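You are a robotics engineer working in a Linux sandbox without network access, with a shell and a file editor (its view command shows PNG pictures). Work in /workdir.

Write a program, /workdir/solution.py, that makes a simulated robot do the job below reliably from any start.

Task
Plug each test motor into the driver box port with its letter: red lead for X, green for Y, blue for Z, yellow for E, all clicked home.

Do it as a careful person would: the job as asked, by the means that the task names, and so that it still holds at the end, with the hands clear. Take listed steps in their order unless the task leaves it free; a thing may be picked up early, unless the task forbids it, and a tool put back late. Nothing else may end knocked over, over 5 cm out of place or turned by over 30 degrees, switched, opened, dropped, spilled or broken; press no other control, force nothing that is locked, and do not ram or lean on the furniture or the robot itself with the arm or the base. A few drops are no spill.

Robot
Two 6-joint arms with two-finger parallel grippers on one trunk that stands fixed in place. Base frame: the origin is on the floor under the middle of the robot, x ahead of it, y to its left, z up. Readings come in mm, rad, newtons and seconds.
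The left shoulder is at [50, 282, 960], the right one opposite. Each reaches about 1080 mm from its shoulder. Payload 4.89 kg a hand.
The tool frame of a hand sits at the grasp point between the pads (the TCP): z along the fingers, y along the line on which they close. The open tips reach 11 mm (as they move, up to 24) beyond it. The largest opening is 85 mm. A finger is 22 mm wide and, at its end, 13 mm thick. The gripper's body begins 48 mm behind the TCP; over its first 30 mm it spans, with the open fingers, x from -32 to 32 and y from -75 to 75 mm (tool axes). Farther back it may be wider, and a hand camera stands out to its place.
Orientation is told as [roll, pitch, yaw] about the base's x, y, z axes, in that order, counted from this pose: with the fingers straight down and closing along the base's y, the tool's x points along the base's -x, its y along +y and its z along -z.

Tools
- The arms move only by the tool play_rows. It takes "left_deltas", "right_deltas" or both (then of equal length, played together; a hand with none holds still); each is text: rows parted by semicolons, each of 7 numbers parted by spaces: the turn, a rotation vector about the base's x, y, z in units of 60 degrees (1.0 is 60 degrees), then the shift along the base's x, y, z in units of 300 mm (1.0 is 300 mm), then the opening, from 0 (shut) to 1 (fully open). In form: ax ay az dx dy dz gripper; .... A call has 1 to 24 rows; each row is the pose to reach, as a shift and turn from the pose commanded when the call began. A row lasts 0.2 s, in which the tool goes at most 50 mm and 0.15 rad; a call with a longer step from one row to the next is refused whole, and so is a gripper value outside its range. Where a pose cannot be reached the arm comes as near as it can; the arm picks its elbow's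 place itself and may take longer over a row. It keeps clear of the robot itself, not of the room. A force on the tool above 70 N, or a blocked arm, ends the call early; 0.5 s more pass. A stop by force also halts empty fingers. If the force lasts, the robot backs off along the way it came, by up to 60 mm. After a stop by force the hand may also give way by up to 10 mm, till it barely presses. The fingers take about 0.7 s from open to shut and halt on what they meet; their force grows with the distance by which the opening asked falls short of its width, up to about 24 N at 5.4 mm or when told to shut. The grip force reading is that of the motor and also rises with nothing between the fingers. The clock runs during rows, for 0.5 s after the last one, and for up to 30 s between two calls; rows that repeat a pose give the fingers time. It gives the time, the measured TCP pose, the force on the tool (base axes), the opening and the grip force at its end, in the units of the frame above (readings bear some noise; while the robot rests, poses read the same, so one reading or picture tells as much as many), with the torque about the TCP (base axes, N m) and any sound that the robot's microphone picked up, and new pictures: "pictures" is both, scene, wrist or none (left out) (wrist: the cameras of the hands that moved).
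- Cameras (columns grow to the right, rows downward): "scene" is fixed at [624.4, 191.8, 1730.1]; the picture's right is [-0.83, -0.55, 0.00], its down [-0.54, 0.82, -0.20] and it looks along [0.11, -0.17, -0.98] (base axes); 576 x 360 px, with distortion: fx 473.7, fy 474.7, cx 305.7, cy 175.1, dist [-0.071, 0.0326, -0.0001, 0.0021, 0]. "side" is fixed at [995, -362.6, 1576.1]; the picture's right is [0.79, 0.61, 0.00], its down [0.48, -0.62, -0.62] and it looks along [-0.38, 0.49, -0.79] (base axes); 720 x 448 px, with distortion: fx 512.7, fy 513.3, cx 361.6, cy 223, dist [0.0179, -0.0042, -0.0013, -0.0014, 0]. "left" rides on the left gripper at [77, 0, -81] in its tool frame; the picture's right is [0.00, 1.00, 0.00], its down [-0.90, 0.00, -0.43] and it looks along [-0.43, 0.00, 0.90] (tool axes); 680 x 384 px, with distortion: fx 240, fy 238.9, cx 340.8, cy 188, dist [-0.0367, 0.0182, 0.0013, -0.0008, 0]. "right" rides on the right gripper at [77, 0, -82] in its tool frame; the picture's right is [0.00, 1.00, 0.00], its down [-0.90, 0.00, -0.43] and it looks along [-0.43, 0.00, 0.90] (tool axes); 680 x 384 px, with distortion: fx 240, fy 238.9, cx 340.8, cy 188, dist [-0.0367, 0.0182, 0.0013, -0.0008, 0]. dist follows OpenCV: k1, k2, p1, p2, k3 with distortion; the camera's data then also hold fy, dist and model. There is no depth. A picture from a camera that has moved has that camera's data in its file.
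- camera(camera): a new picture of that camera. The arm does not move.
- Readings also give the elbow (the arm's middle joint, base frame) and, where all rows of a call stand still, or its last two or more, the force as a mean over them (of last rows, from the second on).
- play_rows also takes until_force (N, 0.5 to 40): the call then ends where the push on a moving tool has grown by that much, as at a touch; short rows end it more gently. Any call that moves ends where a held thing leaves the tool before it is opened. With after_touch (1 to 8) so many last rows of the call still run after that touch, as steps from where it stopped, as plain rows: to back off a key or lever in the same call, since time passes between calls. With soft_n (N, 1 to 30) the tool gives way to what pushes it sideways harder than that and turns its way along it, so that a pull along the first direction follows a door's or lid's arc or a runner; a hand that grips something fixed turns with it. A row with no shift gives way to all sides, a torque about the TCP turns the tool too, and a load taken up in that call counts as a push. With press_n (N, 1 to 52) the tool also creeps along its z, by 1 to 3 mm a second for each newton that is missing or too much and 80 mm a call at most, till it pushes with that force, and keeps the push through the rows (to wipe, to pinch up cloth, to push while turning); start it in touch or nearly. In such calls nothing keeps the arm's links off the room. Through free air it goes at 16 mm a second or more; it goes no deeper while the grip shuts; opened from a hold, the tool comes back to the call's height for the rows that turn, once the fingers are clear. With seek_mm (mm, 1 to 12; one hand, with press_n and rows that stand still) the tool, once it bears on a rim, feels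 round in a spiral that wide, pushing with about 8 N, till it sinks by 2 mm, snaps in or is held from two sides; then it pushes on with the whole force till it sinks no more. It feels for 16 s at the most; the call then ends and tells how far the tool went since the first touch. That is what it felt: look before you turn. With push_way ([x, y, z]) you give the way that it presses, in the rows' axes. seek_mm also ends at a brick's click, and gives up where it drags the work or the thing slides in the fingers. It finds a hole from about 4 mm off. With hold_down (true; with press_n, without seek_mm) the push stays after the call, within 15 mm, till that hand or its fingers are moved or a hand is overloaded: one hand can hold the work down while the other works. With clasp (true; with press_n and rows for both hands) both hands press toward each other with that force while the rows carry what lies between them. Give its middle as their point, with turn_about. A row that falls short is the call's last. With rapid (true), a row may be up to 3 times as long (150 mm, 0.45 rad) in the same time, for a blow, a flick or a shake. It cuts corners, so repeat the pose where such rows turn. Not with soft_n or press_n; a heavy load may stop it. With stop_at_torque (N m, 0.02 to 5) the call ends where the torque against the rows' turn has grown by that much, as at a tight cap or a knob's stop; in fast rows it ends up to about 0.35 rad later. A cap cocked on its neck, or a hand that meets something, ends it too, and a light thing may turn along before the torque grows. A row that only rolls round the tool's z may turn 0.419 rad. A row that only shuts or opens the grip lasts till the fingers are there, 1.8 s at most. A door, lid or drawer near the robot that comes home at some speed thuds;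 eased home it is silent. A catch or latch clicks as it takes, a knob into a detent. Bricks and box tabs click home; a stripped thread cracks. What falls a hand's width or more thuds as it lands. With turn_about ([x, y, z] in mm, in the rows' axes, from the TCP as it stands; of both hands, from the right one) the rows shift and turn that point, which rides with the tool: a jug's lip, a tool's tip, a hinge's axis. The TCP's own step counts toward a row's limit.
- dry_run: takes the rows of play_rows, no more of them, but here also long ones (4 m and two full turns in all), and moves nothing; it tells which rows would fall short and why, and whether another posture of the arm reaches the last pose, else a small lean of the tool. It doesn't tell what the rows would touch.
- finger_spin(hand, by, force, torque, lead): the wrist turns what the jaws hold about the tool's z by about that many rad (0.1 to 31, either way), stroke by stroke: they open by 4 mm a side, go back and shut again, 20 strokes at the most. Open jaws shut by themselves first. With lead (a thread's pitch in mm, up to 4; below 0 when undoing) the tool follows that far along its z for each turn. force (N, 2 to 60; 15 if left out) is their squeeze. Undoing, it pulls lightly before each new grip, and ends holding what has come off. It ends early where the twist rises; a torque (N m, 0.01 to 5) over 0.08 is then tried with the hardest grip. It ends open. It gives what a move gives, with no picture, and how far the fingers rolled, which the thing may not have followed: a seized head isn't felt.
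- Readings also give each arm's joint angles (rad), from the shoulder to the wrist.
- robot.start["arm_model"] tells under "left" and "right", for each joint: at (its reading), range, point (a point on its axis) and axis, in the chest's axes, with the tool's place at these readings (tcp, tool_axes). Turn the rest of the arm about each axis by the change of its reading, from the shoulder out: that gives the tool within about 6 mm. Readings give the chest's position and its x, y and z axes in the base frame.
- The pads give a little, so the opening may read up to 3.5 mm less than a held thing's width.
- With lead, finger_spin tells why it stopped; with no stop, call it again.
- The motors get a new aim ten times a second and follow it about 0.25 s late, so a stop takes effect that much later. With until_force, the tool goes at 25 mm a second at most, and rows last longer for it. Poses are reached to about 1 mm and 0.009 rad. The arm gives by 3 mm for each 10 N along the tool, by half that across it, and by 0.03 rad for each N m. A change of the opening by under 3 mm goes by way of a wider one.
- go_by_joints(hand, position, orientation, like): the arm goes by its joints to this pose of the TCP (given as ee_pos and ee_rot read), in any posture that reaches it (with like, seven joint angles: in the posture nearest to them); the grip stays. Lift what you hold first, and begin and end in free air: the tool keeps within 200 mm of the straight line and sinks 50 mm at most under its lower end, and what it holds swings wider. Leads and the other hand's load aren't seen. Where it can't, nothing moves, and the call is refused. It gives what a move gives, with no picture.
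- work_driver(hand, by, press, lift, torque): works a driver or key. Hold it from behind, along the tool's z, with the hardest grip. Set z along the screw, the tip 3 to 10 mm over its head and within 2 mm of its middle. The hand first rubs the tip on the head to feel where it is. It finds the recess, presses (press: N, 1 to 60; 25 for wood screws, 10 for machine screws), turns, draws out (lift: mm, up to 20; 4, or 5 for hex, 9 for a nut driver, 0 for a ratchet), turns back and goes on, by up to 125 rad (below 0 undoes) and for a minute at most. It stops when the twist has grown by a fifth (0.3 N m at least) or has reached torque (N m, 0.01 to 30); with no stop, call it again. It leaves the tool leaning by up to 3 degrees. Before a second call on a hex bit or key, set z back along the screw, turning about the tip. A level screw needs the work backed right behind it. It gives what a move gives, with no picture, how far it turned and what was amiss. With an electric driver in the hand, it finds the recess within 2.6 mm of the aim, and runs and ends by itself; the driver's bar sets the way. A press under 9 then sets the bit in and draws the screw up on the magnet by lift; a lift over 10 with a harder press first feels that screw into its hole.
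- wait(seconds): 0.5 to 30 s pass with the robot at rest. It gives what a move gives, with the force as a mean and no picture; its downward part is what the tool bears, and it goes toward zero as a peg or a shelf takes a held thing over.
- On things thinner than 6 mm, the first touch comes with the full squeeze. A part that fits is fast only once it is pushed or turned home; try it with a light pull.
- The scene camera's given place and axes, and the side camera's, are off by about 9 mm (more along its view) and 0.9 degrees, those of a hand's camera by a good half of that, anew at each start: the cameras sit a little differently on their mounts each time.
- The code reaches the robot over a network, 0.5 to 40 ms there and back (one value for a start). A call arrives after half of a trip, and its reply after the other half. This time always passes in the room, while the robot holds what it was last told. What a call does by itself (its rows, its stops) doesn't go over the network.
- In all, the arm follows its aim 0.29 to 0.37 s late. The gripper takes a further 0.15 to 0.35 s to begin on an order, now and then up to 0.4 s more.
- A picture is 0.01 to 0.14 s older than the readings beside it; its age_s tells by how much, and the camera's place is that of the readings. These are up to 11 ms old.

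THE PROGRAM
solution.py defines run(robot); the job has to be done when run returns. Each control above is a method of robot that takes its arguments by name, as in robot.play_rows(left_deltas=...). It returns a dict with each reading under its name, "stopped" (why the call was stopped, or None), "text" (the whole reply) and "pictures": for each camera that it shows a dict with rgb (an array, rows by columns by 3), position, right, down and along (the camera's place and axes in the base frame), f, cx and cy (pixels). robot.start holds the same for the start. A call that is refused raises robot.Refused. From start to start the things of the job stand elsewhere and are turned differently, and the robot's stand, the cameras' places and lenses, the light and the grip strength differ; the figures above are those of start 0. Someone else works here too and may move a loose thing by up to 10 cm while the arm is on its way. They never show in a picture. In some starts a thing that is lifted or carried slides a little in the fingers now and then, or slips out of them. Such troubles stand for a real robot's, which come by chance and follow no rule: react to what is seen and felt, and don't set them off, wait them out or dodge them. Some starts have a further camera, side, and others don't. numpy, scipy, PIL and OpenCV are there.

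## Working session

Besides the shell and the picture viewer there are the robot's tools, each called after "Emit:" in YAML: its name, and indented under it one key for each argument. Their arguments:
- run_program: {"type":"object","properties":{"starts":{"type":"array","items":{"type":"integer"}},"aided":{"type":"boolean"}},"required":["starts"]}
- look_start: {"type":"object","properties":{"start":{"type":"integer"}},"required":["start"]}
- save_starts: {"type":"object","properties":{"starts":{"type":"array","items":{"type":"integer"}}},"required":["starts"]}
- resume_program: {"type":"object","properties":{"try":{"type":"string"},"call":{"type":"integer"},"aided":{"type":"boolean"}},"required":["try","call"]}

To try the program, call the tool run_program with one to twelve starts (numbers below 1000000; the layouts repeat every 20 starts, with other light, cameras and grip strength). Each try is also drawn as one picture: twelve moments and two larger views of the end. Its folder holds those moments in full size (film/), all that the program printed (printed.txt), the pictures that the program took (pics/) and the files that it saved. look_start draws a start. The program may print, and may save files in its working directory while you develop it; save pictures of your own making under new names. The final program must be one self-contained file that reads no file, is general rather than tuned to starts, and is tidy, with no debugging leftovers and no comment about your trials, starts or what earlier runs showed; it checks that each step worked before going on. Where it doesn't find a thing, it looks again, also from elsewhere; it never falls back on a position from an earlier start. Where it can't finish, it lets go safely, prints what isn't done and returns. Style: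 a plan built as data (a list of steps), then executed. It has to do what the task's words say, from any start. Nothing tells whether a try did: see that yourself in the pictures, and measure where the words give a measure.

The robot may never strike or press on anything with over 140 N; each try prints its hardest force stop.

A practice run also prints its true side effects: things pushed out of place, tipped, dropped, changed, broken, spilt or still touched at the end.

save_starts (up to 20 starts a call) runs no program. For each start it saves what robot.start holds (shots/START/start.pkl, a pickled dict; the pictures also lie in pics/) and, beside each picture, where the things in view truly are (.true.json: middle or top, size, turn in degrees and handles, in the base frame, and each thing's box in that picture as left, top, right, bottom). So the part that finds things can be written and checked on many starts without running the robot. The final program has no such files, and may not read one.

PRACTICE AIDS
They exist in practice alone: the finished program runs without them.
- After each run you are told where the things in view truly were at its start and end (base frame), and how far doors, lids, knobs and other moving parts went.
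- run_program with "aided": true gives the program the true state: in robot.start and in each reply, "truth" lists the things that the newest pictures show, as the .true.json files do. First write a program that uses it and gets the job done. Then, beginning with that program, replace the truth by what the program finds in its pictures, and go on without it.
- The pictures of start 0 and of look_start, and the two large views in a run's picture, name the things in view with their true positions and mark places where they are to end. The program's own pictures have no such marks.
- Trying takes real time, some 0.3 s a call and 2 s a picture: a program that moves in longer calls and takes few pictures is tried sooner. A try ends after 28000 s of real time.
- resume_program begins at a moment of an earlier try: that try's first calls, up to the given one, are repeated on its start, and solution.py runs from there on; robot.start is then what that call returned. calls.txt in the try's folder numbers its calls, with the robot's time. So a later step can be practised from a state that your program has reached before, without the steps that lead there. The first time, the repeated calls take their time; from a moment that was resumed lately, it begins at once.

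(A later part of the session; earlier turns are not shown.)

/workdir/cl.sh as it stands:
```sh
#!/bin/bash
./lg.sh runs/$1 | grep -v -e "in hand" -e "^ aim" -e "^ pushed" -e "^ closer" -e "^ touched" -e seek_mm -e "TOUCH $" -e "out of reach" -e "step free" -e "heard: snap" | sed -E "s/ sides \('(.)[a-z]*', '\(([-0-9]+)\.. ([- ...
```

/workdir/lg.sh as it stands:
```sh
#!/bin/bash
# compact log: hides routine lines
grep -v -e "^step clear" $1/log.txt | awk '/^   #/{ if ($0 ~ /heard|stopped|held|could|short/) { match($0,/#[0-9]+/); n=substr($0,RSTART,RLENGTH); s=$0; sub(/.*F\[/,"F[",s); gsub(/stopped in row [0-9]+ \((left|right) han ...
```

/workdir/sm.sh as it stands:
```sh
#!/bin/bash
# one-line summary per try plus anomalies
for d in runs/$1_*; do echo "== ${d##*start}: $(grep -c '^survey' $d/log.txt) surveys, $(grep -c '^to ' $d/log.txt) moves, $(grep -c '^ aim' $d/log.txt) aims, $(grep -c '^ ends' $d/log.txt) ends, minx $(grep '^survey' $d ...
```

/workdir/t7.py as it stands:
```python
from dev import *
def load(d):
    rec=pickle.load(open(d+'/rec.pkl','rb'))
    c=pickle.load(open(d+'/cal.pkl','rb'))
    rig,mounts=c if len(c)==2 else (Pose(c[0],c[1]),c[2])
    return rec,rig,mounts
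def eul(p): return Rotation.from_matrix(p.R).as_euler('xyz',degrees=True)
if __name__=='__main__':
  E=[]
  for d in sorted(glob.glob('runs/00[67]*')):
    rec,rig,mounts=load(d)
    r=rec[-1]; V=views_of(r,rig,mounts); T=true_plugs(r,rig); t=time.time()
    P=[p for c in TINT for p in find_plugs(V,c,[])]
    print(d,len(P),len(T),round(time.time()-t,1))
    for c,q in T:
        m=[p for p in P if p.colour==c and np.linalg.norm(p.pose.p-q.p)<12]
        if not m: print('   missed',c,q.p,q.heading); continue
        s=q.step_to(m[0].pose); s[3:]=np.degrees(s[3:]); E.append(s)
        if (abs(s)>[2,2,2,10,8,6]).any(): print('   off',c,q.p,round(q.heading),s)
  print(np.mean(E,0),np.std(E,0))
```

Emit:
run_program:
  starts: [188,197,196,183,189,199,195,190,191,180,208,217]
  aided: true

```text
start 188: the program ran to its end; ended at 548 s after 224 calls; force stops 0; side effects: none; picture: runs/023_start188/film.png
truly, at the start (base frame, mm): red motor lead middle [862.0, 178.0, 743.0]; red plug middle [875.0, 361.0, 746.0], turned 11.0 degrees; red plug middle [765.0, 28.0, 750.0], turned 130.0 degrees; green motor lead middle [782.0, 128.0, 742.0]; green plug middle [784.0, 318.0, 746.0], turned -1.0 degrees; green plug middle [779.0, -62.0, 746.0], turned 179.0 degrees; blue motor lead middle [728.0, -4.0, 742.0]; blue plug middle [764.0, 183.0, 746.0], turned -11.0 degrees; blue plug middle [693.0, -190.0, 746.0], turned 169.0 degrees; yellow motor lead middle [832.0, 2.0, 744.0]; yellow plug middle [792.0, 180.0, 750.0], turned 27.0 degrees; yellow plug middle [808.0, -184.0, 746.0], turned 164.0 degrees; flank rib middle [737.0, -303.0, 778.0], turned -90.0 degrees; loin rib middle [737.0, -395.0, 773.0], turned -90.0 degrees; chest rib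 middle [849.0, -303.0, 781.0], turned -90.0 degrees; dinosaur spine middle [793.0, -425.0, 772.0], turned -90.0 degrees
truly, at the end (base frame, mm): red motor lead middle [790.0, 25.0, 753.0]; red plug middle [880.0, 127.0, 766.0], turned -90.0 degrees; red plug middle [880.0, -80.0, 766.0], turned -90.0 degrees; green motor lead middle [791.0, 188.0, 752.0]; green plug middle [880.0, 295.0, 766.0], turned -90.0 degrees; green plug middle [880.0, 89.0, 766.0], turned -90.0 degrees; blue motor lead middle [792.0, -42.0, 754.0]; blue plug middle [880.0, 51.0, 766.0], turned -90.0 degrees; blue plug middle [880.0, -155.0, 766.0], turned -90.0 degrees; yellow motor lead middle [790.0, 115.0, 754.0]; yellow plug middle [880.0, 220.0, 766.0], turned -90.0 degrees; yellow plug middle [880.0, 13.0, 766.0], turned -90.0 degrees; flank rib middle [737.0, -303.0, 778.0], turned -90.0 degrees; chest rib middle [849.0, -303.0, 781.0], turned -90.0 degrees; neck frill middle [905.0, -307.0, 780.0], turned -90.0 degrees; loin rib middle [737.0, -395.0, 773.0], turned -90.0 degrees
All four leads are clicked home.

start 197: the program ran to its end; ended at 602 s after 244 calls; force stops 0; side effects: none; picture: runs/023_start197/film.png
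truly, at the start (base frame, mm): red motor lead middle [777.0, 213.0, 744.0]; red plug middle [802.0, 401.0, 746.0], turned -4.0 degrees; red plug middle [731.0, 29.0, 746.0], turned 164.0 degrees; green motor lead middle [688.0, 81.0, 742.0]; green plug middle [640.0, 265.0, 746.0], turned 7.0 degrees; green plug middle [745.0, -101.0, 746.0], turned -168.0 degrees; blue motor lead middle [703.0, 218.0, 744.0]; blue plug middle [744.0, 404.0, 746.0], turned -10.0 degrees; blue plug middle [650.0, 36.0, 746.0], turned 161.0 degrees; yellow motor lead middle [766.0, 140.0, 743.0]; yellow plug middle [728.0, 326.0, 750.0], turned 5.0 degrees; yellow plug middle [807.0, -46.0, 746.0], turned -176.0 degrees; flank rib middle [687.0, -253.0, 778.0], turned -90.0 degrees; loin rib middle [687.0, -345.0, 773.0], turned -90.0 degrees; chest rib middle [799.0, -253.0, 781.0], turned -90.0 degrees; dinosaur spine middle [743.0, -375.0, 772.0], turned -90.0 degrees
truly, at the end (base frame, mm): red motor lead middle [740.0, 76.0, 752.0]; red plug middle [830.0, 176.0, 767.0], turned -90.0 degrees; red plug middle [830.0, -30.0, 766.0], turned -90.0 degrees; green motor lead middle [768.0, 203.0, 761.0]; green plug middle [830.0, 344.0, 766.0], turned -85.0 degrees; green plug middle [830.0, 138.0, 766.0], turned -90.0 degrees; blue motor lead middle [769.0, 36.0, 762.0]; blue plug middle [830.0, 101.0, 766.0], turned -90.0 degrees; blue plug middle [830.0, -105.0, 766.0], turned -93.0 degrees; yellow motor lead middle [741.0, 160.0, 751.0]; yellow plug middle [830.0, 270.0, 766.0], turned -90.0 degrees; yellow plug middle [830.0, 63.0, 766.0], turned -90.0 degrees; flank rib middle [687.0, -253.0, 778.0], turned -90.0 degrees; chest rib middle [799.0, -253.0, 781.0], turned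 -90.0 degrees; neck frill middle [855.0, -257.0, 780.0], turned -90.0 degrees; loin rib middle [687.0, -345.0, 773.0], turned -90.0 degrees
All four leads are clicked home.

start 196: the program ran to its end; ended at 761 s after 311 calls; force stops 0; side effects: none; picture: runs/023_start196/film.png
truly, at the start (base frame, mm): red motor lead middle [825.0, 232.0, 744.0]; red plug middle [754.0, 406.0, 746.0], turned 18.0 degrees; red plug middle [879.0, 53.0, 746.0], turned -172.0 degrees; green motor lead middle [794.0, 3.0, 743.0]; green plug middle [674.0, 122.0, 746.0], turned 71.0 degrees; green plug middle [818.0, -175.0, 746.0], turned 172.0 degrees; blue motor lead middle [811.0, 40.0, 744.0]; blue plug middle [876.0, 218.0, 746.0], turned -19.0 degrees; blue plug middle [763.0, -143.0, 746.0], turned 169.0 degrees; yellow motor lead middle [804.0, 113.0, 745.0]; yellow plug middle [864.0, 291.0, 747.0], turned -10.0 degrees; yellow plug middle [730.0, -60.0, 746.0], turned 161.0 degrees; flank rib middle [737.0, -253.0, 778.0], turned -90.0 degrees; loin rib middle [737.0, -345.0, 773.0], turned -90.0 degrees; chest rib middle [849.0, -253.0, 781.0], turned -90.0 degrees; dinosaur spine middle [793.0, -375.0, 772.0], turned -90.0 degrees
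truly, at the end (base frame, mm): red motor lead middle [795.0, 88.0, 753.0]; red plug middle [880.0, 176.0, 766.0], turned -90.0 degrees; red plug middle [880.0, -30.0, 766.0], turned -90.0 degrees; green motor lead middle [793.0, 250.0, 755.0]; green plug middle [880.0, 344.0, 766.0], turned -90.0 degrees; green plug middle [880.0, 139.0, 766.0], turned -90.0 degrees; blue motor lead middle [803.0, 30.0, 752.0]; blue plug middle [880.0, 101.0, 766.0], turned -90.0 degrees; blue plug middle [878.0, -103.0, 766.0], turned -100.0 degrees; yellow motor lead middle [790.0, 165.0, 753.0]; yellow plug middle [880.0, 269.0, 766.0], turned -90.0 degrees; yellow plug middle [880.0, 63.0, 766.0], turned -90.0 degrees; flank rib middle [737.0, -253.0, 778.0], turned -90.0 degrees; chest rib middle [849.0, -253.0, 781.0], turned -90.0 degrees; neck frill middle [905.0, -257.0, 780.0], turned -90.0 degrees; loin rib middle [737.0, -345.0, 773.0], turned -90.0 degrees
All four leads are clicked home.

start 183: the program ran to its end; ended at 585 s after 226 calls; force stops 0; side effects: none; picture: runs/023_start183/film.png
truly, at the start (base frame, mm): red motor lead middle [757.0, 95.0, 742.0]; red plug middle [770.0, 284.0, 746.0], turned -4.0 degrees; red plug middle [744.0, -95.0, 746.0], turned 176.0 degrees; green motor lead middle [689.0, -33.0, 742.0]; green plug middle [677.0, 156.0, 746.0], turned 4.0 degrees; green plug middle [701.0, -223.0, 746.0], turned -176.0 degrees; blue motor lead middle [748.0, 213.0, 742.0]; blue plug middle [784.0, 400.0, 746.0], turned -11.0 degrees; blue plug middle [711.0, 27.0, 746.0], turned 169.0 degrees; yellow motor lead middle [792.0, -17.0, 742.0]; yellow plug middle [788.0, 173.0, 746.0], turned 1.0 degrees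; yellow plug middle [796.0, -207.0, 746.0], turned -179.0 degrees; flank rib middle [687.0, -303.0, 778.0], turned -90.0 degrees; chest rib middle [799.0, -303.0, 781.0], turned -90.0 degrees; loin rib middle [687.0, -395.0, 773.0], turned -90.0 degrees; dinosaur spine middle [743.0, -425.0, 772.0], turned -90.0 degrees
truly, at the end (base frame, mm): red motor lead middle [740.0, 21.0, 752.0]; red plug middle [830.0, 127.0, 766.0], turned -90.0 degrees; red plug middle [830.0, -80.0, 766.0], turned -90.0 degrees; green motor lead middle [740.0, 190.0, 754.0]; green plug middle [830.0, 295.0, 766.0], turned -90.0 degrees; green plug middle [830.0, 89.0, 766.0], turned -90.0 degrees; blue motor lead middle [739.0, -51.0, 754.0]; blue plug middle [830.0, 51.0, 766.0], turned -90.0 degrees; blue plug middle [830.0, -155.0, 766.0], turned -90.0 degrees; yellow motor lead middle [741.0, 111.0, 752.0]; yellow plug middle [830.0, 220.0, 766.0], turned -90.0 degrees; yellow plug middle [830.0, 13.0, 766.0], turned -90.0 degrees; flank rib middle [687.0, -303.0, 778.0], turned -90.0 degrees; chest rib middle [799.0, -303.0, 781.0], turned -90.0 degrees; neck frill middle [855.0, -307.0, 780.0], turned -90.0 degrees; loin rib middle [687.0, -395.0, 773.0], turned -90.0 degrees
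All four leads are clicked home.

start 189: the program ran to its end; ended at 594 s after 239 calls; force stops 0; side effects: none; picture: runs/023_start189/film.png
truly, at the start (base frame, mm): red motor lead middle [850.0, 197.0, 742.0]; red plug middle [832.0, 387.0, 746.0], turned 8.0 degrees; red plug middle [864.0, 8.0, 746.0], turned -175.0 degrees; green motor lead middle [771.0, 118.0, 742.0]; green plug middle [821.0, 301.0, 746.0], turned -17.0 degrees; green plug middle [718.0, -64.0, 746.0], turned 164.0 degrees; blue motor lead middle [782.0, -36.0, 744.0]; blue plug middle [745.0, 150.0, 746.0], turned 12.0 degrees; blue plug middle [812.0, -223.0, 746.0], turned -171.0 degrees; yellow motor lead middle [834.0, 31.0, 742.0]; yellow plug middle [830.0, 221.0, 746.0], turned 1.0 degrees; yellow plug middle [837.0, -159.0, 746.0], turned -179.0 degrees; flank rib middle [737.0, -303.0, 778.0], turned -90.0 degrees; chest rib middle [849.0, -303.0, 781.0], turned -90.0 degrees; loin rib middle [737.0, -395.0, 773.0], turned -90.0 degrees; dinosaur spine middle [793.0, -425.0, 772.0], turned -90.0 degrees
truly, at the end (base frame, mm): red motor lead middle [791.0, 28.0, 751.0]; red plug middle [880.0, 127.0, 766.0], turned -90.0 degrees; red plug middle [880.0, -80.0, 766.0], turned -90.0 degrees; green motor lead middle [790.0, 190.0, 753.0]; green plug middle [880.0, 295.0, 766.0], turned -90.0 degrees; green plug middle [880.0, 89.0, 766.0], turned -90.0 degrees; blue motor lead middle [792.0, -42.0, 753.0]; blue plug middle [880.0, 50.0, 766.0], turned -90.0 degrees; blue plug middle [880.0, -155.0, 766.0], turned -90.0 degrees; yellow motor lead middle [799.0, 132.0, 754.0]; yellow plug middle [880.0, 219.0, 766.0], turned -90.0 degrees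; yellow plug middle [880.0, 13.0, 766.0], turned -90.0 degrees; flank rib middle [737.0, -303.0, 778.0], turned -90.0 degrees; chest rib middle [849.0, -303.0, 781.0], turned -90.0 degrees; neck frill middle [905.0, -307.0, 780.0], turned -90.0 degrees; loin rib middle [737.0, -395.0, 773.0], turned -90.0 degrees
All four leads are clicked home.

start 199: the program ran to its end; ended at 638 s after 274 calls; force stops 0; side effects: none; picture: runs/023_start199/film.png
truly, at the start (base frame, mm): red motor lead middle [780.0, 209.0, 748.0]; red plug middle [809.0, 396.0, 746.0], turned -6.0 degrees; red plug middle [727.0, 30.0, 746.0], turned 156.0 degrees; green motor lead middle [662.0, 25.0, 742.0]; green plug middle [653.0, 215.0, 746.0], turned 3.0 degrees; green plug middle [671.0, -165.0, 746.0], turned -177.0 degrees; blue motor lead middle [758.0, 146.0, 742.0]; blue plug middle [765.0, 333.0, 746.0], turned -10.0 degrees; blue plug middle [752.0, -41.0, 746.0], turned 169.0 degrees; yellow motor lead middle [810.0, 29.0, 742.0]; yellow plug middle [791.0, 218.0, 746.0], turned 5.0 degrees; yellow plug middle [829.0, -160.0, 746.0], turned -174.0 degrees; flank rib middle [687.0, -253.0, 778.0], turned -90.0 degrees; loin rib middle [687.0, -345.0, 773.0], turned -90.0 degrees; chest rib middle [799.0, -253.0, 781.0], turned -90.0 degrees; dinosaur spine middle [743.0, -375.0, 772.0], turned -90.0 degrees
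truly, at the end (base frame, mm): red motor lead middle [739.0, 71.0, 755.0]; red plug middle [830.0, 176.0, 766.0], turned -90.0 degrees; red plug middle [830.0, -30.0, 766.0], turned -90.0 degrees; green motor lead middle [740.0, 241.0, 753.0]; green plug middle [830.0, 345.0, 766.0], turned -90.0 degrees; green plug middle [830.0, 139.0, 766.0], turned -90.0 degrees; blue motor lead middle [740.0, -1.0, 753.0]; blue plug middle [830.0, 101.0, 766.0], turned -90.0 degrees; blue plug middle [830.0, -105.0, 766.0], turned -90.0 degrees; yellow motor lead middle [741.0, 161.0, 751.0]; yellow plug middle [830.0, 270.0, 766.0], turned -90.0 degrees; yellow plug middle [830.0, 63.0, 766.0], turned -90.0 degrees; flank rib middle [687.0, -253.0, 778.0], turned -90.0 degrees; chest rib middle [799.0, -253.0, 781.0], turned -90.0 degrees; neck frill middle [855.0, -257.0, 780.0], turned -90.0 degrees; loin rib middle [687.0, -345.0, 773.0], turned -90.0 degrees
All four leads are clicked home.

start 195: the program ran to its end; ended at 697 s after 271 calls; force stops 0; side effects: none; picture: runs/023_start195/film.png
truly, at the start (base frame, mm): red motor lead middle [784.0, 155.0, 743.0]; red plug middle [781.0, 345.0, 746.0], turned 0.0 degrees; red plug middle [779.0, -34.0, 746.0], turned 176.0 degrees; green motor lead middle [840.0, -36.0, 742.0]; green plug middle [880.0, 149.0, 746.0], turned -7.0 degrees; green plug middle [803.0, -222.0, 746.0], turned 169.0 degrees; blue motor lead middle [784.0, 23.0, 742.0]; blue plug middle [761.0, 212.0, 746.0], turned 9.0 degrees; blue plug middle [799.0, -167.0, 746.0], turned -176.0 degrees; yellow motor lead middle [854.0, 26.0, 744.0]; yellow plug middle [856.0, 216.0, 746.0], turned -10.0 degrees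; yellow plug middle [861.0, -164.0, 746.0], turned 177.0 degrees; flank rib middle [737.0, -303.0, 778.0], turned -90.0 degrees; loin rib middle [737.0, -395.0, 773.0], turned -90.0 degrees; chest rib middle [849.0, -303.0, 781.0], turned -90.0 degrees; dinosaur spine middle [793.0, -425.0, 772.0], turned -90.0 degrees
truly, at the end (base frame, mm): red motor lead middle [790.0, 22.0, 754.0]; red plug middle [880.0, 126.0, 766.0], turned -90.0 degrees; red plug middle [880.0, -80.0, 766.0], turned -90.0 degrees; green motor lead middle [791.0, 189.0, 752.0]; green plug middle [880.0, 294.0, 766.0], turned -90.0 degrees; green plug middle [880.0, 89.0, 766.0], turned -90.0 degrees; blue motor lead middle [790.0, -51.0, 753.0]; blue plug middle [880.0, 50.0, 766.0], turned -90.0 degrees; blue plug middle [880.0, -155.0, 766.0], turned -90.0 degrees; yellow motor lead middle [790.0, 116.0, 752.0]; yellow plug middle [880.0, 220.0, 766.0], turned -90.0 degrees; yellow plug middle [880.0, 13.0, 766.0], turned -90.0 degrees; flank rib middle [737.0, -303.0, 778.0], turned -90.0 degrees; chest rib middle [849.0, -303.0, 781.0], turned -90.0 degrees; neck frill middle [905.0, -307.0, 780.0], turned -90.0 degrees; loin rib middle [737.0, -395.0, 773.0], turned -90.0 degrees
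All four leads are clicked home.

start 190: the program ran to its end; ended at 554 s after 224 calls; force stops 0; side effects: none; picture: runs/023_start190/film.png
truly, at the start (base frame, mm): red motor lead middle [792.0, -2.0, 742.0]; red plug middle [747.0, 178.0, 746.0], turned 4.0 degrees; red plug middle [830.0, -182.0, 746.0], turned 179.0 degrees; green motor lead middle [665.0, -17.0, 742.0]; green plug middle [644.0, 172.0, 746.0], turned 6.0 degrees; green plug middle [687.0, -206.0, 746.0], turned -174.0 degrees; blue motor lead middle [727.0, 157.0, 742.0]; blue plug middle [741.0, 346.0, 746.0], turned -4.0 degrees; blue plug middle [712.0, -33.0, 746.0], turned 176.0 degrees; yellow motor lead middle [801.0, -21.0, 744.0]; yellow plug middle [804.0, 168.0, 746.0], turned 1.0 degrees; yellow plug middle [792.0, -211.0, 746.0], turned 178.0 degrees; flank rib middle [687.0, -303.0, 778.0], turned -90.0 degrees; loin rib middle [687.0, -395.0, 773.0], turned -90.0 degrees; chest rib middle [799.0, -303.0, 781.0], turned -90.0 degrees
truly, at the end (base frame, mm): red motor lead middle [741.0, 28.0, 752.0]; red plug middle [830.0, 126.0, 766.0], turned -90.0 degrees; red plug middle [830.0, -80.0, 766.0], turned -90.0 degrees; green motor lead middle [740.0, 191.0, 755.0]; green plug middle [830.0, 295.0, 766.0], turned -90.0 degrees; green plug middle [830.0, 89.0, 766.0], turned -90.0 degrees; blue motor lead middle [740.0, -51.0, 754.0]; blue plug middle [830.0, 50.0, 766.0], turned -90.0 degrees; blue plug middle [830.0, -155.0, 766.0], turned -90.0 degrees; yellow motor lead middle [740.0, 114.0, 753.0]; yellow plug middle [830.0, 219.0, 766.0], turned -90.0 degrees; yellow plug middle [830.0, 13.0, 766.0], turned -90.0 degrees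; flank rib middle [687.0, -303.0, 778.0], turned -90.0 degrees; chest rib middle [799.0, -303.0, 781.0], turned -90.0 degrees; neck frill middle [855.0, -307.0, 780.0], turned -90.0 degrees; loin rib middle [687.0, -395.0, 773.0], turned -90.0 degrees
All four leads are clicked home.

start 191: the program ran to its end; ended at 524 s after 208 calls; force stops 0; side effects: none; picture: runs/023_start191/film.png
truly, at the start (base frame, mm): red motor lead middle [835.0, 122.0, 744.0]; red plug middle [778.0, 302.0, 746.0], turned 14.0 degrees; red plug middle [881.0, -60.0, 746.0], turned -172.0 degrees; green motor lead middle [715.0, 74.0, 742.0]; green plug middle [725.0, 264.0, 746.0], turned -6.0 degrees; green plug middle [720.0, -115.0, 746.0], turned -177.0 degrees; blue motor lead middle [726.0, 145.0, 744.0]; blue plug middle [701.0, 331.0, 746.0], turned 3.0 degrees; blue plug middle [741.0, -42.0, 746.0], turned 175.0 degrees; yellow motor lead middle [847.0, 139.0, 742.0]; yellow plug middle [837.0, 325.0, 746.0], turned 10.0 degrees; yellow plug middle [838.0, -50.0, 746.0], turned -178.0 degrees; flank rib middle [737.0, -303.0, 778.0], turned -90.0 degrees; loin rib middle [737.0, -395.0, 773.0], turned -90.0 degrees; chest rib middle [849.0, -303.0, 781.0], turned -90.0 degrees
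truly, at the end (base frame, mm): red motor lead middle [790.0, 25.0, 752.0]; red plug middle [880.0, 127.0, 766.0], turned -90.0 degrees; red plug middle [880.0, -80.0, 766.0], turned -90.0 degrees; green motor lead middle [790.0, 193.0, 754.0]; green plug middle [880.0, 295.0, 766.0], turned -90.0 degrees; green plug middle [880.0, 89.0, 766.0], turned -90.0 degrees; blue motor lead middle [791.0, -58.0, 753.0]; blue plug middle [880.0, 51.0, 766.0], turned -90.0 degrees; blue plug middle [880.0, -155.0, 766.0], turned -90.0 degrees; yellow motor lead middle [791.0, 112.0, 752.0]; yellow plug middle [880.0, 219.0, 766.0], turned -90.0 degrees; yellow plug middle [880.0, 13.0, 766.0], turned -90.0 degrees; flank rib middle [737.0, -303.0, 778.0], turned -90.0 degrees; chest rib middle [849.0, -303.0, 781.0], turned -90.0 degrees; neck frill middle [905.0, -307.0, 780.0], turned -90.0 degrees; loin rib middle [737.0, -395.0, 773.0], turned -90.0 degrees
All four leads are clicked home.

start 180: the program ran to its end; ended at 571 s after 217 calls; force stops 0; side effects: none; picture: runs/023_start180/film.png
truly, at the start (base frame, mm): red motor lead middle [776.0, 141.0, 742.0]; red plug middle [826.0, 324.0, 746.0], turned -15.0 degrees; red plug middle [725.0, -42.0, 746.0], turned 165.0 degrees; green motor lead middle [702.0, 27.0, 742.0]; green plug middle [710.0, 217.0, 746.0], turned -2.0 degrees; green plug middle [694.0, -162.0, 746.0], turned 178.0 degrees; blue motor lead middle [863.0, 135.0, 742.0]; blue plug middle [865.0, 321.0, 746.0], turned -12.0 degrees; blue plug middle [875.0, -52.0, 746.0], turned 177.0 degrees; yellow motor lead middle [864.0, 91.0, 744.0]; yellow plug middle [881.0, 279.0, 746.0], turned -1.0 degrees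; yellow plug middle [856.0, -96.0, 746.0], turned -178.0 degrees; flank rib middle [737.0, -303.0, 778.0], turned -90.0 degrees; chest rib middle [849.0, -303.0, 781.0], turned -90.0 degrees; loin rib middle [737.0, -395.0, 773.0], turned -90.0 degrees; neck frill middle [905.0, -307.0, 780.0], turned -90.0 degrees
truly, at the end (base frame, mm): red motor lead middle [790.0, 25.0, 754.0]; red plug middle [880.0, 126.0, 766.0], turned -90.0 degrees; red plug middle [880.0, -80.0, 766.0], turned -90.0 degrees; green motor lead middle [790.0, 193.0, 754.0]; green plug middle [880.0, 294.0, 766.0], turned -90.0 degrees; green plug middle [880.0, 88.0, 766.0], turned -90.0 degrees; blue motor lead middle [791.0, -47.0, 752.0]; blue plug middle [880.0, 51.0, 766.0], turned -90.0 degrees; blue plug middle [880.0, -155.0, 766.0], turned -90.0 degrees; yellow motor lead middle [790.0, 117.0, 752.0]; yellow plug middle [880.0, 220.0, 766.0], turned -90.0 degrees; yellow plug middle [880.0, 13.0, 766.0], turned -90.0 degrees; flank rib middle [737.0, -303.0, 778.0], turned -90.0 degrees; chest rib middle [849.0, -303.0, 781.0], turned -90.0 degrees; neck frill middle [905.0, -307.0, 780.0], turned -90.0 degrees; loin rib middle [737.0, -395.0, 773.0], turned -90.0 degrees
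All four leads are clicked home.

start 208: the program ran to its end; ended at 521 s after 200 calls; force stops 0; side effects: none; picture: runs/023_start208/film.png
truly, at the start (base frame, mm): red motor lead middle [862.0, 178.0, 743.0]; red plug middle [875.0, 361.0, 746.0], turned 11.0 degrees; red plug middle [765.0, 28.0, 750.0], turned 130.0 degrees; green motor lead middle [782.0, 128.0, 742.0]; green plug middle [784.0, 318.0, 746.0], turned -1.0 degrees; green plug middle [779.0, -62.0, 746.0], turned 179.0 degrees; blue motor lead middle [728.0, -4.0, 742.0]; blue plug middle [764.0, 183.0, 746.0], turned -11.0 degrees; blue plug middle [693.0, -190.0, 746.0], turned 169.0 degrees; yellow motor lead middle [832.0, 2.0, 744.0]; yellow plug middle [792.0, 180.0, 750.0], turned 27.0 degrees; yellow plug middle [808.0, -184.0, 746.0], turned 164.0 degrees; flank rib middle [737.0, -303.0, 778.0], turned -90.0 degrees; loin rib middle [737.0, -395.0, 773.0], turned -90.0 degrees; chest rib middle [849.0, -303.0, 781.0], turned -90.0 degrees
truly, at the end (base frame, mm): red motor lead middle [790.0, 26.0, 752.0]; red plug middle [880.0, 126.0, 765.0], turned -90.0 degrees; red plug middle [880.0, -80.0, 766.0], turned -90.0 degrees; green motor lead middle [791.0, 188.0, 752.0]; green plug middle [880.0, 295.0, 766.0], turned -90.0 degrees; green plug middle [880.0, 89.0, 766.0], turned -90.0 degrees; blue motor lead middle [792.0, -42.0, 754.0]; blue plug middle [880.0, 50.0, 766.0], turned -90.0 degrees; blue plug middle [880.0, -155.0, 766.0], turned -90.0 degrees; yellow motor lead middle [790.0, 115.0, 754.0]; yellow plug middle [880.0, 219.0, 766.0], turned -90.0 degrees; yellow plug middle [880.0, 13.0, 766.0], turned -90.0 degrees;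 flank rib middle [737.0, -303.0, 778.0], turned -90.0 degrees; chest rib middle [849.0, -303.0, 781.0], turned -90.0 degrees; neck frill middle [905.0, -307.0, 780.0], turned -90.0 degrees; loin rib middle [737.0, -395.0, 773.0], turned -90.0 degrees
All four leads are clicked home.

start 217: the program ran to its end; ended at 573 s after 223 calls; force stops 0; side effects: none; picture: runs/023_start217/film.png
truly, at the start (base frame, mm): red motor lead middle [777.0, 213.0, 744.0]; red plug middle [802.0, 401.0, 746.0], turned -4.0 degrees; red plug middle [731.0, 29.0, 746.0], turned 164.0 degrees; green motor lead middle [688.0, 81.0, 742.0]; green plug middle [640.0, 265.0, 746.0], turned 7.0 degrees; green plug middle [745.0, -101.0, 746.0], turned -168.0 degrees; blue motor lead middle [703.0, 218.0, 744.0]; blue plug middle [744.0, 404.0, 746.0], turned -10.0 degrees; blue plug middle [650.0, 36.0, 746.0], turned 161.0 degrees; yellow motor lead middle [766.0, 140.0, 743.0]; yellow plug middle [728.0, 326.0, 750.0], turned 5.0 degrees; yellow plug middle [807.0, -46.0, 746.0], turned -176.0 degrees; flank rib middle [687.0, -253.0, 778.0], turned -90.0 degrees; loin rib middle [687.0, -345.0, 773.0], turned -90.0 degrees; chest rib middle [799.0, -253.0, 781.0], turned -90.0 degrees; dinosaur spine middle [743.0, -375.0, 772.0], turned -90.0 degrees
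truly, at the end (base frame, mm): red motor lead middle [740.0, 76.0, 751.0]; red plug middle [830.0, 177.0, 765.0], turned -89.0 degrees; red plug middle [830.0, -30.0, 766.0], turned -90.0 degrees; green motor lead middle [768.0, 203.0, 759.0]; green plug middle [829.0, 343.0, 766.0], turned -84.0 degrees; green plug middle [830.0, 139.0, 766.0], turned -89.0 degrees; blue motor lead middle [769.0, 36.0, 761.0]; blue plug middle [830.0, 101.0, 766.0], turned -90.0 degrees; blue plug middle [830.0, -105.0, 766.0], turned -93.0 degrees; yellow motor lead middle [742.0, 160.0, 750.0]; yellow plug middle [830.0, 269.0, 766.0], turned -90.0 degrees; yellow plug middle [830.0, 63.0, 766.0], turned -90.0 degrees; flank rib middle [687.0, -253.0, 778.0], turned -90.0 degrees; chest rib middle [799.0, -253.0, 781.0], turned -90.0 degrees; neck frill middle [855.0, -257.0, 780.0], turned -90.0 degrees; loin rib middle [687.0, -345.0, 773.0], turned -90.0 degrees
All four leads are clicked home.
```

View /workdir/runs/023_start196/film.png

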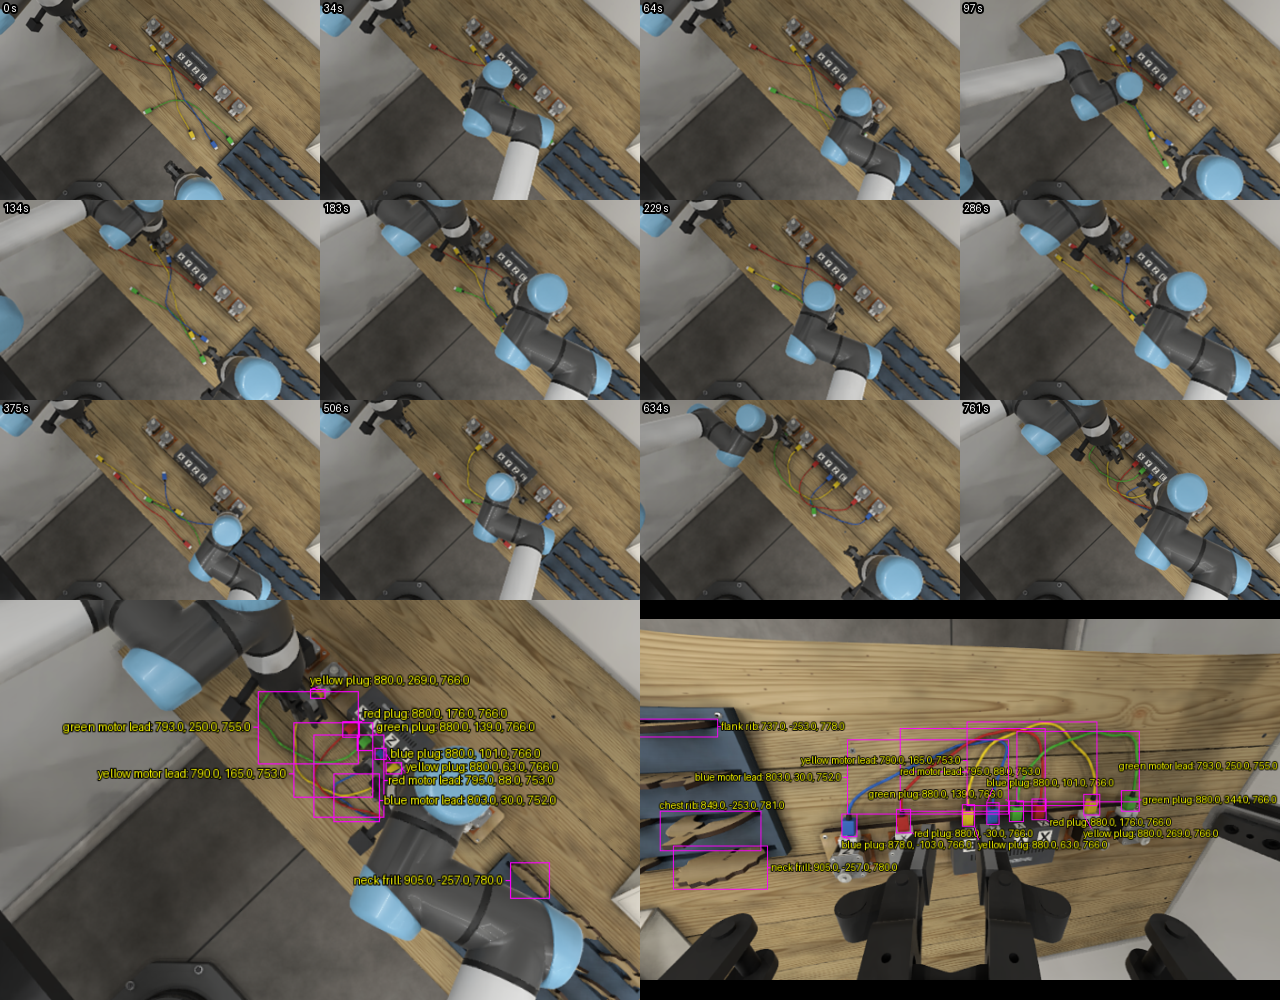

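```bash
cd /workdir && ./sm.sh 023 6; ./cl.sh 023_start196; ls runs/023_start196
```

```text
== 180: 17 surveys, 5 moves, 8 aims, 2 ends, minx -195 | All four leads are clicked home.
 cable ('left', '(-50.5 14.4 0.5|65 0 0)', 18.0, 11.93, '(-67.7 -21.7 14.5|65 0 0)')
== 183: 17 surveys, 7 moves, 8 aims, 2 ends, minx -204 | All four leads are clicked home.
== 188: 16 surveys, 6 moves, 8 aims, 1 ends, minx -200 | All four leads are clicked home.
 cable ('left', '(-176.4 49.6 0.5|-85 0 0)', 18.0, 2.32, '(-168.6 -35.0 14.5|-85 0 0)')
== 189: 18 surveys, 6 moves, 8 aims, 2 ends, minx -197 | All four leads are clicked home.
 sides None
 ends None
 cable ('left', '(-147.8 46.7 0.5|68 0 0)', 18.0, 5.23, '(-115.9 125.5 14.5|68 0 0)')
== 190: 16 surveys, 7 moves, 8 aims, 2 ends, minx -195 | All four leads are clicked home.
== 191: 15 surveys, 4 moves, 8 aims, 1 ends, minx -205 | All four leads are clicked home.
 cable ('right', '(-157.6 -103.4 0.5|-71 0 0)', 18.0, 3.45, '(-140.1 -155.5 14.5|-71 0 0)')
== 195: 21 surveys, 8 moves, 8 aims, 2 ends, minx -197 | All four leads are clicked home.
 cable ('right', '(-54.0 -119.3 0.5|70 0 0)', 18.0, 24.96, '(-68.0 -156.8 14.5|70 0 0)')
 cable ('right', '(-69.1 -102.3 0.5|58 0 0)', 18.0, 21.72, '(-90.4 -136.1 14.5|58 0 0)')
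 cable ('left', '(-50.0 -44.1 0.5|51 0 0)', 18.0, 10.61, '(-75.3 -75.1 14.5|51 0 0)')
== 196: 25 surveys, 10 moves, 8 aims, 2 ends, minx -210 | All four leads are clicked home.
   #1 F[-0.5  0.3  0. ] o4.0 {'pictures': 'wrist'}  ['right hand out of reach, approached as far as the arm can: row 8 (row 8: joi
step save green None
 cable ('left', '(-175.9 68.2 0.5|-84 0 0)', 18.0, 3.42, '(-181.5 122.9 14.5|-84 0 0)')
 cable ('left', '(-135.3 112.8 0.5|79 0 0)', 18.0, 4.99, '(-122.0 181.6 14.5|79 0 0)')
  MISMATCH green (-118.7 -22.8 14.7|-127 -18 0)
 cable ('left', '(-146.2 130.3 0.5|-90 0 0)', 18.0, 4.05, '(-146.3 215.3 14.5|-90 0 0)')
== 197: 16 surveys, 4 moves, 9 aims, 2 ends, minx -209 | All four leads are clicked home.
  MISMATCH blue (-168.5 66.8 5.8|-112 0 0)
   #209 F[-1.4 -0.3  7.3] o0.0  the held thing left the tool; the commanded pose is now the measured one 
tip over [-184.5  261.3   16.8]
   #220 F[-0.5 -0.8 -0.5] o11.9 {'until_force': 5}  ['left hand out of reach, approached as far as the arm can: row 6 (row 6: join
   #221 F[-0.2  0.7  0.5] o11.9 {'until_force': 2}  ['left hand out of reach, approached as far as the arm can: row 3 (row 3: join
== 199: 19 surveys, 6 moves, 10 aims, 3 ends, minx -204 | All four leads are clicked home.
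== 208: 15 surveys, 5 moves, 8 aims, 0 ends, minx -200 | All four leads are clicked home.
 cable ('left', '(-177.9 49.5 0.5|-83 0 0)', 18.0, 2.31, '(-167.8 -34.9 14.5|-83 0 0)')
== 217: 15 surveys, 4 moves, 9 aims, 0 ends, minx -197 | All four leads are clicked home.
   #115 F[-7.8  0.8  1.2] o0.0 {'press_n': 16, 'seek_mm': 5} the held thing left the tool; the commanded pose is now the measured 
  MISMATCH blue (-151.5 417.1 5.7|97 0 0)
  MISMATCH blue (-169.4 60.7 5.7|-112 0 0)
  MISMATCH blue (-193.8 53.6 7.8|122 2 0)
tip over [-183.3  260.3   16.8]
   #201 F[0.9 0.5 0.1] o11.9 {'until_force': 5}  ['left hand out of reach, approached as far as the arm can: row 6 (row 6: joint 6
>  r(-10 -63|-81) r(-133 284|109) g(-70 -292|-99) g(-210 0|161) b(-14 94|70) b(-123 -260|-102) y(-24 167|82) y(-156 -177|-109) b<r g<b r<y y<g []
step save green None
 Sr(-208 -0) 0.91 to [-195.    96.7    6. ] >  r(-10 -63|-81) r(-133 284|110) g(-70 -253|-78) g(-197 97|111) b(-14 94|70) b(-125 -259|-96) y(-24 167|82) y(-156 -177|-109) b<r g<b r<y []
step park green None
 Sr(-70 -251) 0.26 to [-195. -281.    6.] >  r(-10 -63|-80) r(-133 284|111) g(-179 65|113) g(-196 -286|-109) b(-13 91|63) b(-134 -239|-79) y(-24 168|80) y(-156 -176|-110) b<g b<r b<y g<b g<y r<y y<b y<g []
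 Sl(-177 63) 0.13 to [-195.   92.    6.] >  r(-10 -63|-78) r(-133 285|110) g(-191 -268|-111) g(-195 93|103) b(-12 91|61) b(-135 -218|-81) y(-24 169|79) y(-157 -176|-108) b<g b<r g<b r<y y<b [g]
step park yellow None
 Sl(-24 167) 3.07 >  r(-10 -63|-79) r(-133 285|111) g(-191 -269|-111) g(-195 93|103) b(-12 91|61) b(-135 -219|-81) y(-24 169|80) y(-157 -176|-108) b<g b<r g<b r<y y<b [g]
 El(-24 169) 0.42 to [-78.6 209.5   6. ] >  r(-9 -65|-77) r(-133 285|111) g(-191 -266|-111) g(-195 93|106) b(-17 93|43) b(-134 -217|-84) y(-78 209|81) y(-153 -157|-107) b<g b<r g<b r<y y<b y<g [g]
 Sr(-153 -154) 1.33 to [-186.  -153.8    6. ] >  r(-10 -65|-77) r(-133 284|111) g(-180 84|117) g(-184 -273|-91) b(-133 -222|-80) b(-18 93|42) y(-80 205|82) y(-166 -156|-106) b<g b<r g<b r<y y<b y<g [g]
 Sl(-80 203) 0.1 to [-205.   220.1    6. ] >  r(-10 -65|-77) r(-133 285|111) g(-181 97|107) g(-183 -268|-102) b(-17 93|41) b(-136 -214|-83) y(-157 -143|-103) y(-205 221|105) b<g b<r b<y g<b g<y y<b y<g [g]
 Sr(-157 -140) 1.06 >  r(-9 -65|-76) r(-133 285|112) g(-180 96|106) g(-184 -267|-108) b(-17 93|41) b(-136 -216|-78) y(-204 220|105) y(-157 -146|-98) b<g b<r g<b g<y y<b y<g y_g3 [g]
 Sl(-203 216) 0.03 to [-205.   289.6    6. ] >  r(-10 -65|-76) r(-133 284|111) g(-184 100|103) g(-184 -265|-108) b(-17 93|41) b(-136 -216|-81) y(-162 -81|-92) y(-205 289|102) b<g b<r g<b g<y [gy]
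step park red None
 El(-15 -66) 4.19 to [-79.8 -84.8   6. ] >  r(-79 -84|-75) r(-133 285|105) g(-185 100|104) g(-184 -265|-108) b(-18 93|39) b(-136 -216|-79) y(-162 -81|-92) y(-205 290|101) b<g b<r g<b g<y [gy]
 Sr(-80 -82) 1.05 to [-195.  -193.8    6. ] >  r(-136 172|81) r(-195 -195|-99) g(-185 99|104) g(-184 -265|-108) b(-18 93|40) b(-136 -216|-80) y(-205 289|102) y(-162 -81|-90) b<g g<b g<r g<y [gy]
 Sl(-135 171) 0.05 to [-205.   183.1    6. ] >  r(-195 -190|-87) r(-204 183|90) g(-185 100|103) g(-184 -265|-108) b(-18 93|39) b(-136 -216|-81) y(-163 -81|-92) y(-205 289|102) b<g g<b g<y [gyr]
step plug blue motor Z
 Sr(-136 -213) 0.19 > mZ r(-194 -189|-87) r(-203 182|90) g(-180 29|107) g(-192 -327|-113) b(-74 54|52) y(-132 -81|-74) y(-204 283|102) b<g g<b y<b [gr]
step plug blue port Z
 Sl(-74 52) 0.09  sought (-0.5 -0.4 1.4|-0 3 1)
> pZmZ r(-195 -190|-87) r(-204 183|91) g(-179 29|111) g(-191 -328|-116) y(-118 -77|-73) y(-204 284|102) [gr]
step plug yellow motor E
 Sl(-203 281) 0.03  sought (-1.0 -0.1 1.4|1 3 2)
> pZmEmZ r(-195 -189|-87) r(-204 183|91) g(-179 28|110) g(-191 -327|-117) y(-115 -77|-70) [gr]
step plug yellow port E
 cable ('left', '(-175.9 68.2 0.5|-84 0 0)', 18.0, 3.42, '(-181.5 122.9 14.5|-84 0 0)')
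> pZmEmZ r(-195 -190|-87) r(-204 183|90) g(-183 29|123) g(-185 -316|-122) y(-120 -20|-49) [gr]
 Sr(-121 -18) 0.48  sought (-0.4 0.1 1.6|-0 3 -1)
> pZpEmEmZ r(-195 -190|-87) r(-204 183|90) g(-186 28|125) g(-185 -316|-122) g<r [gr]
step plug red port X
 Sl(-203 180) 0.04  sought (-0.4 -0.3 1.5|0 4 1)
> pXpZpEmEmZ r(-192 -216|-88) g(-186 28|125) g(-185 -316|-122) g<r [g]
step plug red motor X
 Sr(-192 -213) 0.04  sought (-0.5 0.3 0.9|-0 3 -1)
> pXpZpEmEmXmZ g(-186 28|125) g(-185 -315|-121) [g]
step plug green motor Y
 Sl(-185 26) 0.56  sought (-0.1 -0.5 0.5|-0 2 0)
> pXpZpEmYmEmXmZ g(-142 -66|-127) []
step plug green port Y
 cable ('left', '(-135.3 112.8 0.5|79 0 0)', 18.0, 4.99, '(-122.0 181.6 14.5|79 0 0)')
> pXpZpEmYmEmXmZ g(-119 -22|-105) g_y3 []
  MISMATCH green (-118.7 -22.8 14.7|-127 -18 0)
 cable ('left', '(-146.2 130.3 0.5|-90 0 0)', 18.0, 4.05, '(-146.3 215.3 14.5|-90 0 0)')
> pXpZpEmYmEmXmZ g(-143 -5|-125) []
  MISMATCH blue (-12.9 -222.0 25.8|-11 -1 0)
 cable ('left', '(-146.3 147.0 0.5|-81 0 0)', 18.0, 4.0, '(-158.9 231.1 14.5|-81 0 0)')
> pXpZpEmYmEmXmZ g(-123 71|-49) []
  MISMATCH blue (-13.9 -222.1 25.8|-10 -1 0)
 Sl(-123 73) 1.07  sought (-0.9 0.1 2.4|-0 5 -0)
> pXpYpZpEmYmEmXmZ []
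  MISMATCH blue (-13.9 -222.1 25.8|-10 -1 0)
rig (888.0 119.8 740.1|-0 0 0) real 1072
cal.pkl
calls.txt
film
film.png
log.txt
pics
printed.txt
rec.pkl
solution.py
```

```bash
cd /workdir && grep -n -A12 "cable ('left', '(-146" runs/023_start196/log.txt | cut -c1-200 | head -34; python top.py runs/023_start196 255 320; ./cl.sh 023_start217 | tail -32
```

```text
404: cable ('left', '(-146.2 130.3 0.5|-90 0 0)', 18.0, 4.05, '(-146.3 215.3 14.5|-90 0 0)')
405-   #271 682.7 l(-147.6 130.7 48.3|-90 -0 -0) off [-1.4  0.4 -0.2] F[ 0.2 -0.2 -0.3] o17.7 r(-188.2 -293.9 230.5|0 -0 0) off [1.8 1.1 0.5] F[ 0.4 -1.1  0.4] o23.2   
406-   #272 683.6 l(-147.5 130.7 48.5|-90 -0 -0) off [0.1 0.  0.2] F[0.2 0.  0.1] o17.7 {'pictures': 'wrist'}  
407-   #273 684.8 l(-146.6 128.8 22.1|-90 0 0) off [-0.8 -1.5 -0.4] F[ 0.3 -1.   0.2] o17.7   
408-   #274 685.9 l(-144.9 130.3 22.2|-90 0 0) off [ 1.1  0.4 -0.2] F[-0.8 -0.  -0.2] o17.7   
409-   #275 688.6 l(-145.0 131.0 0.2|-90 -0 -0) off [0.8 0.7 2.2] F[-0.   0.5  0.8] o17.7 {'until_force': 2.0} stopped in row 11 (left hand): the force on the tool changed by as much as was asked; the
410-   #276 689.6 l(-144.8 131.2 1.3|-90 -0 -0) off [0.2 0.2 0.3] F[-0.2 -0.7  0.5] o17.7   
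411-   #277 690.9 l(-144.8 131.2 1.4|-90 -0 -0) off [0.  0.  0.1] F[-0.1 -0.1 -0.1] o3.0   
412-   #278 693.3 l(-147.3 153.4 14.7|-90 -0 0) off [ -1.  -61.9   0.2] F[-0.1 -0.8 -0.8] o3.0 {'until_force': 5} stopped in row 3 (left hand): the force on the tool changed by as much as was asked; t
413-   #279 695.2 l(-146.7 152.6 0.7|-90 -0 0) off [ 0.6 -0.8 -0.3] F[-0.8 -0.2  1.7] o3.0 {'until_force': 2} stopped in row 5 (left hand): the force on the tool changed by as much as was asked; the c
414-   #280 697.1 l(-146.7 152.6 0.7|-90 -0 0) off [0. 0. 0.] F[0.1 0.  0.3] o16.5   
415-   #281 698.3 l(-155.9 152.1 65.0|-90 -0 0) off [-1.2 -0.5 -0.7] F[ 0.3 -0.6  0.3] o16.5   
416-   #282 701.9 l(-102.7 100.7 200.5|0 0 -10) off [2.3 0.7 0.5] F[0.  0.2 0.2] o16.5 r(-103.7 -100.3 198.7|0 0 10) off [ 1.3 -0.3 -1.3] F[0.3 0.4 0.2] o23.2 {'pictures': 'wrist'}  
--
419: cable ('left', '(-146.3 147.0 0.5|-81 0 0)', 18.0, 4.0, '(-158.9 231.1 14.5|-81 0 0)')
420-   #283 707.6 l(-147.0 144.5 48.1|-82 -0 -0) off [-0.7 -2.5 -0.4] F[-0.3  1.   0. ] o18.4 r(-192.0 -294.7 231.2|-0 -0 0) off [-2.   0.3  1.2] F[0.2 0.6 0.1] o23.2   
421-   #284 708.5 l(-146.9 144.6 48.3|-82 -0 -0) off [0.1 0.1 0.2] F[ 0.  -0.3 -0.1] o18.4 {'pictures': 'wrist'}  
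422-   #285 709.7 l(-146.4 148.5 20.9|-82 0 0) off [-0.6  1.4 -1.6] F[ 0.  -0.4 -0.1] o18.4   
423-   #286 710.7 l(-145.7 147.1 23.2|-82 0 0) off [ 0.3 -0.4  1.2] F[-0.2 -0.   0. ] o18.4   
424-   #287 713.7 l(-145.7 147.5 0.1|-81 -0 0) off [0.2 0.4 2.1] F[0.2 0.  0.5] o18.4 {'until_force': 2.0} stopped in row 12 (left hand): the force on the tool changed by as much as was asked; the com
425-   #288 714.8 l(-146.1 147.9 1.1|-81 -0 0) off [-0.4  0.4  0.2] F[-0.4  0.4 -0.2] o18.4   
426-   #289 716.0 l(-146.0 147.9 1.4|-81 -0 0) off [0.1 0.  0.3] F[-0.   0.   0.5] o2.6   
427-   #290 720.7 l(-158.4 230.6 14.9|-81 -0 0) off [ 0.5 -0.5  0.4] F[ 0.1 -1.4 -0.4] o2.4 {'until_force': 5}  
428-   #291 722.6 l(-159.3 230.6 1.4|-82 0 0) off [-0.4 -0.5  0.4] F[-0.2 -0.  -0.4] o2.4 {'until_force': 2} stopped in row 5 (left hand): the force on the tool changed by as much as was asked; the co
429-   #292 724.5 l(-159.3 230.6 1.4|-82 0 0) off [-0. -0. -0.] F[-0.  -0.   0.1] o17.0   
430-   #293 725.7 l(-169.5 231.1 66.8|-82 0 0) off [-2.2  0.5  0.4] F[-0.8 -0.5  0.1] o16.5   
431-   #294 729.1 l(-103.6 100.0 199.6|0 -0 -10) off [ 1.4 -0.  -0.4] F[ 0.2 -0.3  0.1] o16.5 r(-104.9 -99.7 199.5|-0 0 10) off [ 0.1  0.3 -0.5] F[ 0.2  0.3 -0.1] o23.2 {'pictures': 'wrist'}  
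 Sl(-113 199) 0.19  sought (-0.1 -0.6 1.0|0 3 0)
> mE r(-168 226|94) r(-168 -147|-91) g(-195 -238|-96) g(-197 132|102) b(-168 299|80) b(-188 -74|-86) y(-62 -116|-48) b<g b<r g<r b_g3 [bgr]
step plug yellow port E
 Sr(-63 -114) 0.12  sought (-1.1 0.1 1.5|-0 3 -1)
> pEmE r(-167 226|94) r(-168 -147|-91) g(-195 -238|-94) g(-197 132|101) b(-167 299|82) b(-188 -74|-86) b<g b<r g<r b_g3 [bgr]
step plug red motor X
 Sr(-168 -145) 0.05  sought (-0.5 0.1 0.8|-0 3 -1)
> pEmEmX r(-167 145|94) g(-194 -237|-94) g(-197 131|101) b(-168 298|80) b(-188 -74|-86) b<g b_g3 [bg]
step plug red port X
 Sl(-167 142) 3.47  sought (-1.8 -6.9 0.3|-0 -0 -2)
> pEmEmX r(-20 55|4) g(-195 -238|-95) g(-197 131|102) b(-168 298|80) b(-188 -74|-86) b<g b_g3 [bg]
 Sl(-20 56) 0.49  sought (2.6 0.3 0.6|-0 9 1)
> pXpEmEmX g(-195 -238|-96) g(-197 131|102) b(-168 298|81) b(-188 -74|-86) b<g b_g3 [bg]
step plug green motor Y
 Sl(-196 129) 1.04  sought (-0.4 -0.0 0.2|-0 1 2)
> pXpEmYmEmX g(-187 -62|-102) b(-152 413|101) [b]
  MISMATCH blue (-151.5 417.1 5.7|97 0 0)
  MISMATCH blue (-169.4 60.7 5.7|-112 0 0)
step plug green port Y
 Sl(-186 -60) 0.26  sought (-1.2 0.0 0.6|-0 1 -1)
> pXpYpEmYmEmX b(-153 421|112) b(-185 76|-129) [b]
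step plug blue port Z
 Sl(-150 420) 0.49  sought (-0.7 0.2 -0.4|-0 1 -0)
> pXpYpZpEmYmEmX b(-192 57|-162) []
  MISMATCH blue (-193.8 53.6 7.8|122 2 0)
step plug blue motor Z
 Sl(-189 57) 0.89 tip over [-183.3  260.3   16.8]
> pXpYpZpEmYmEmX b(-145 -1|-102) []
 Sr(-144 0) 1.47  sought (-2.8 0.4 4.9|-0 3 2)
> pXpYpZpEmYmEmXmZ []
  MISMATCH green (-12.9 222.6 25.7|6 0 0)
rig (837.9 119.9 740.3|-0 0 0) real 878
```

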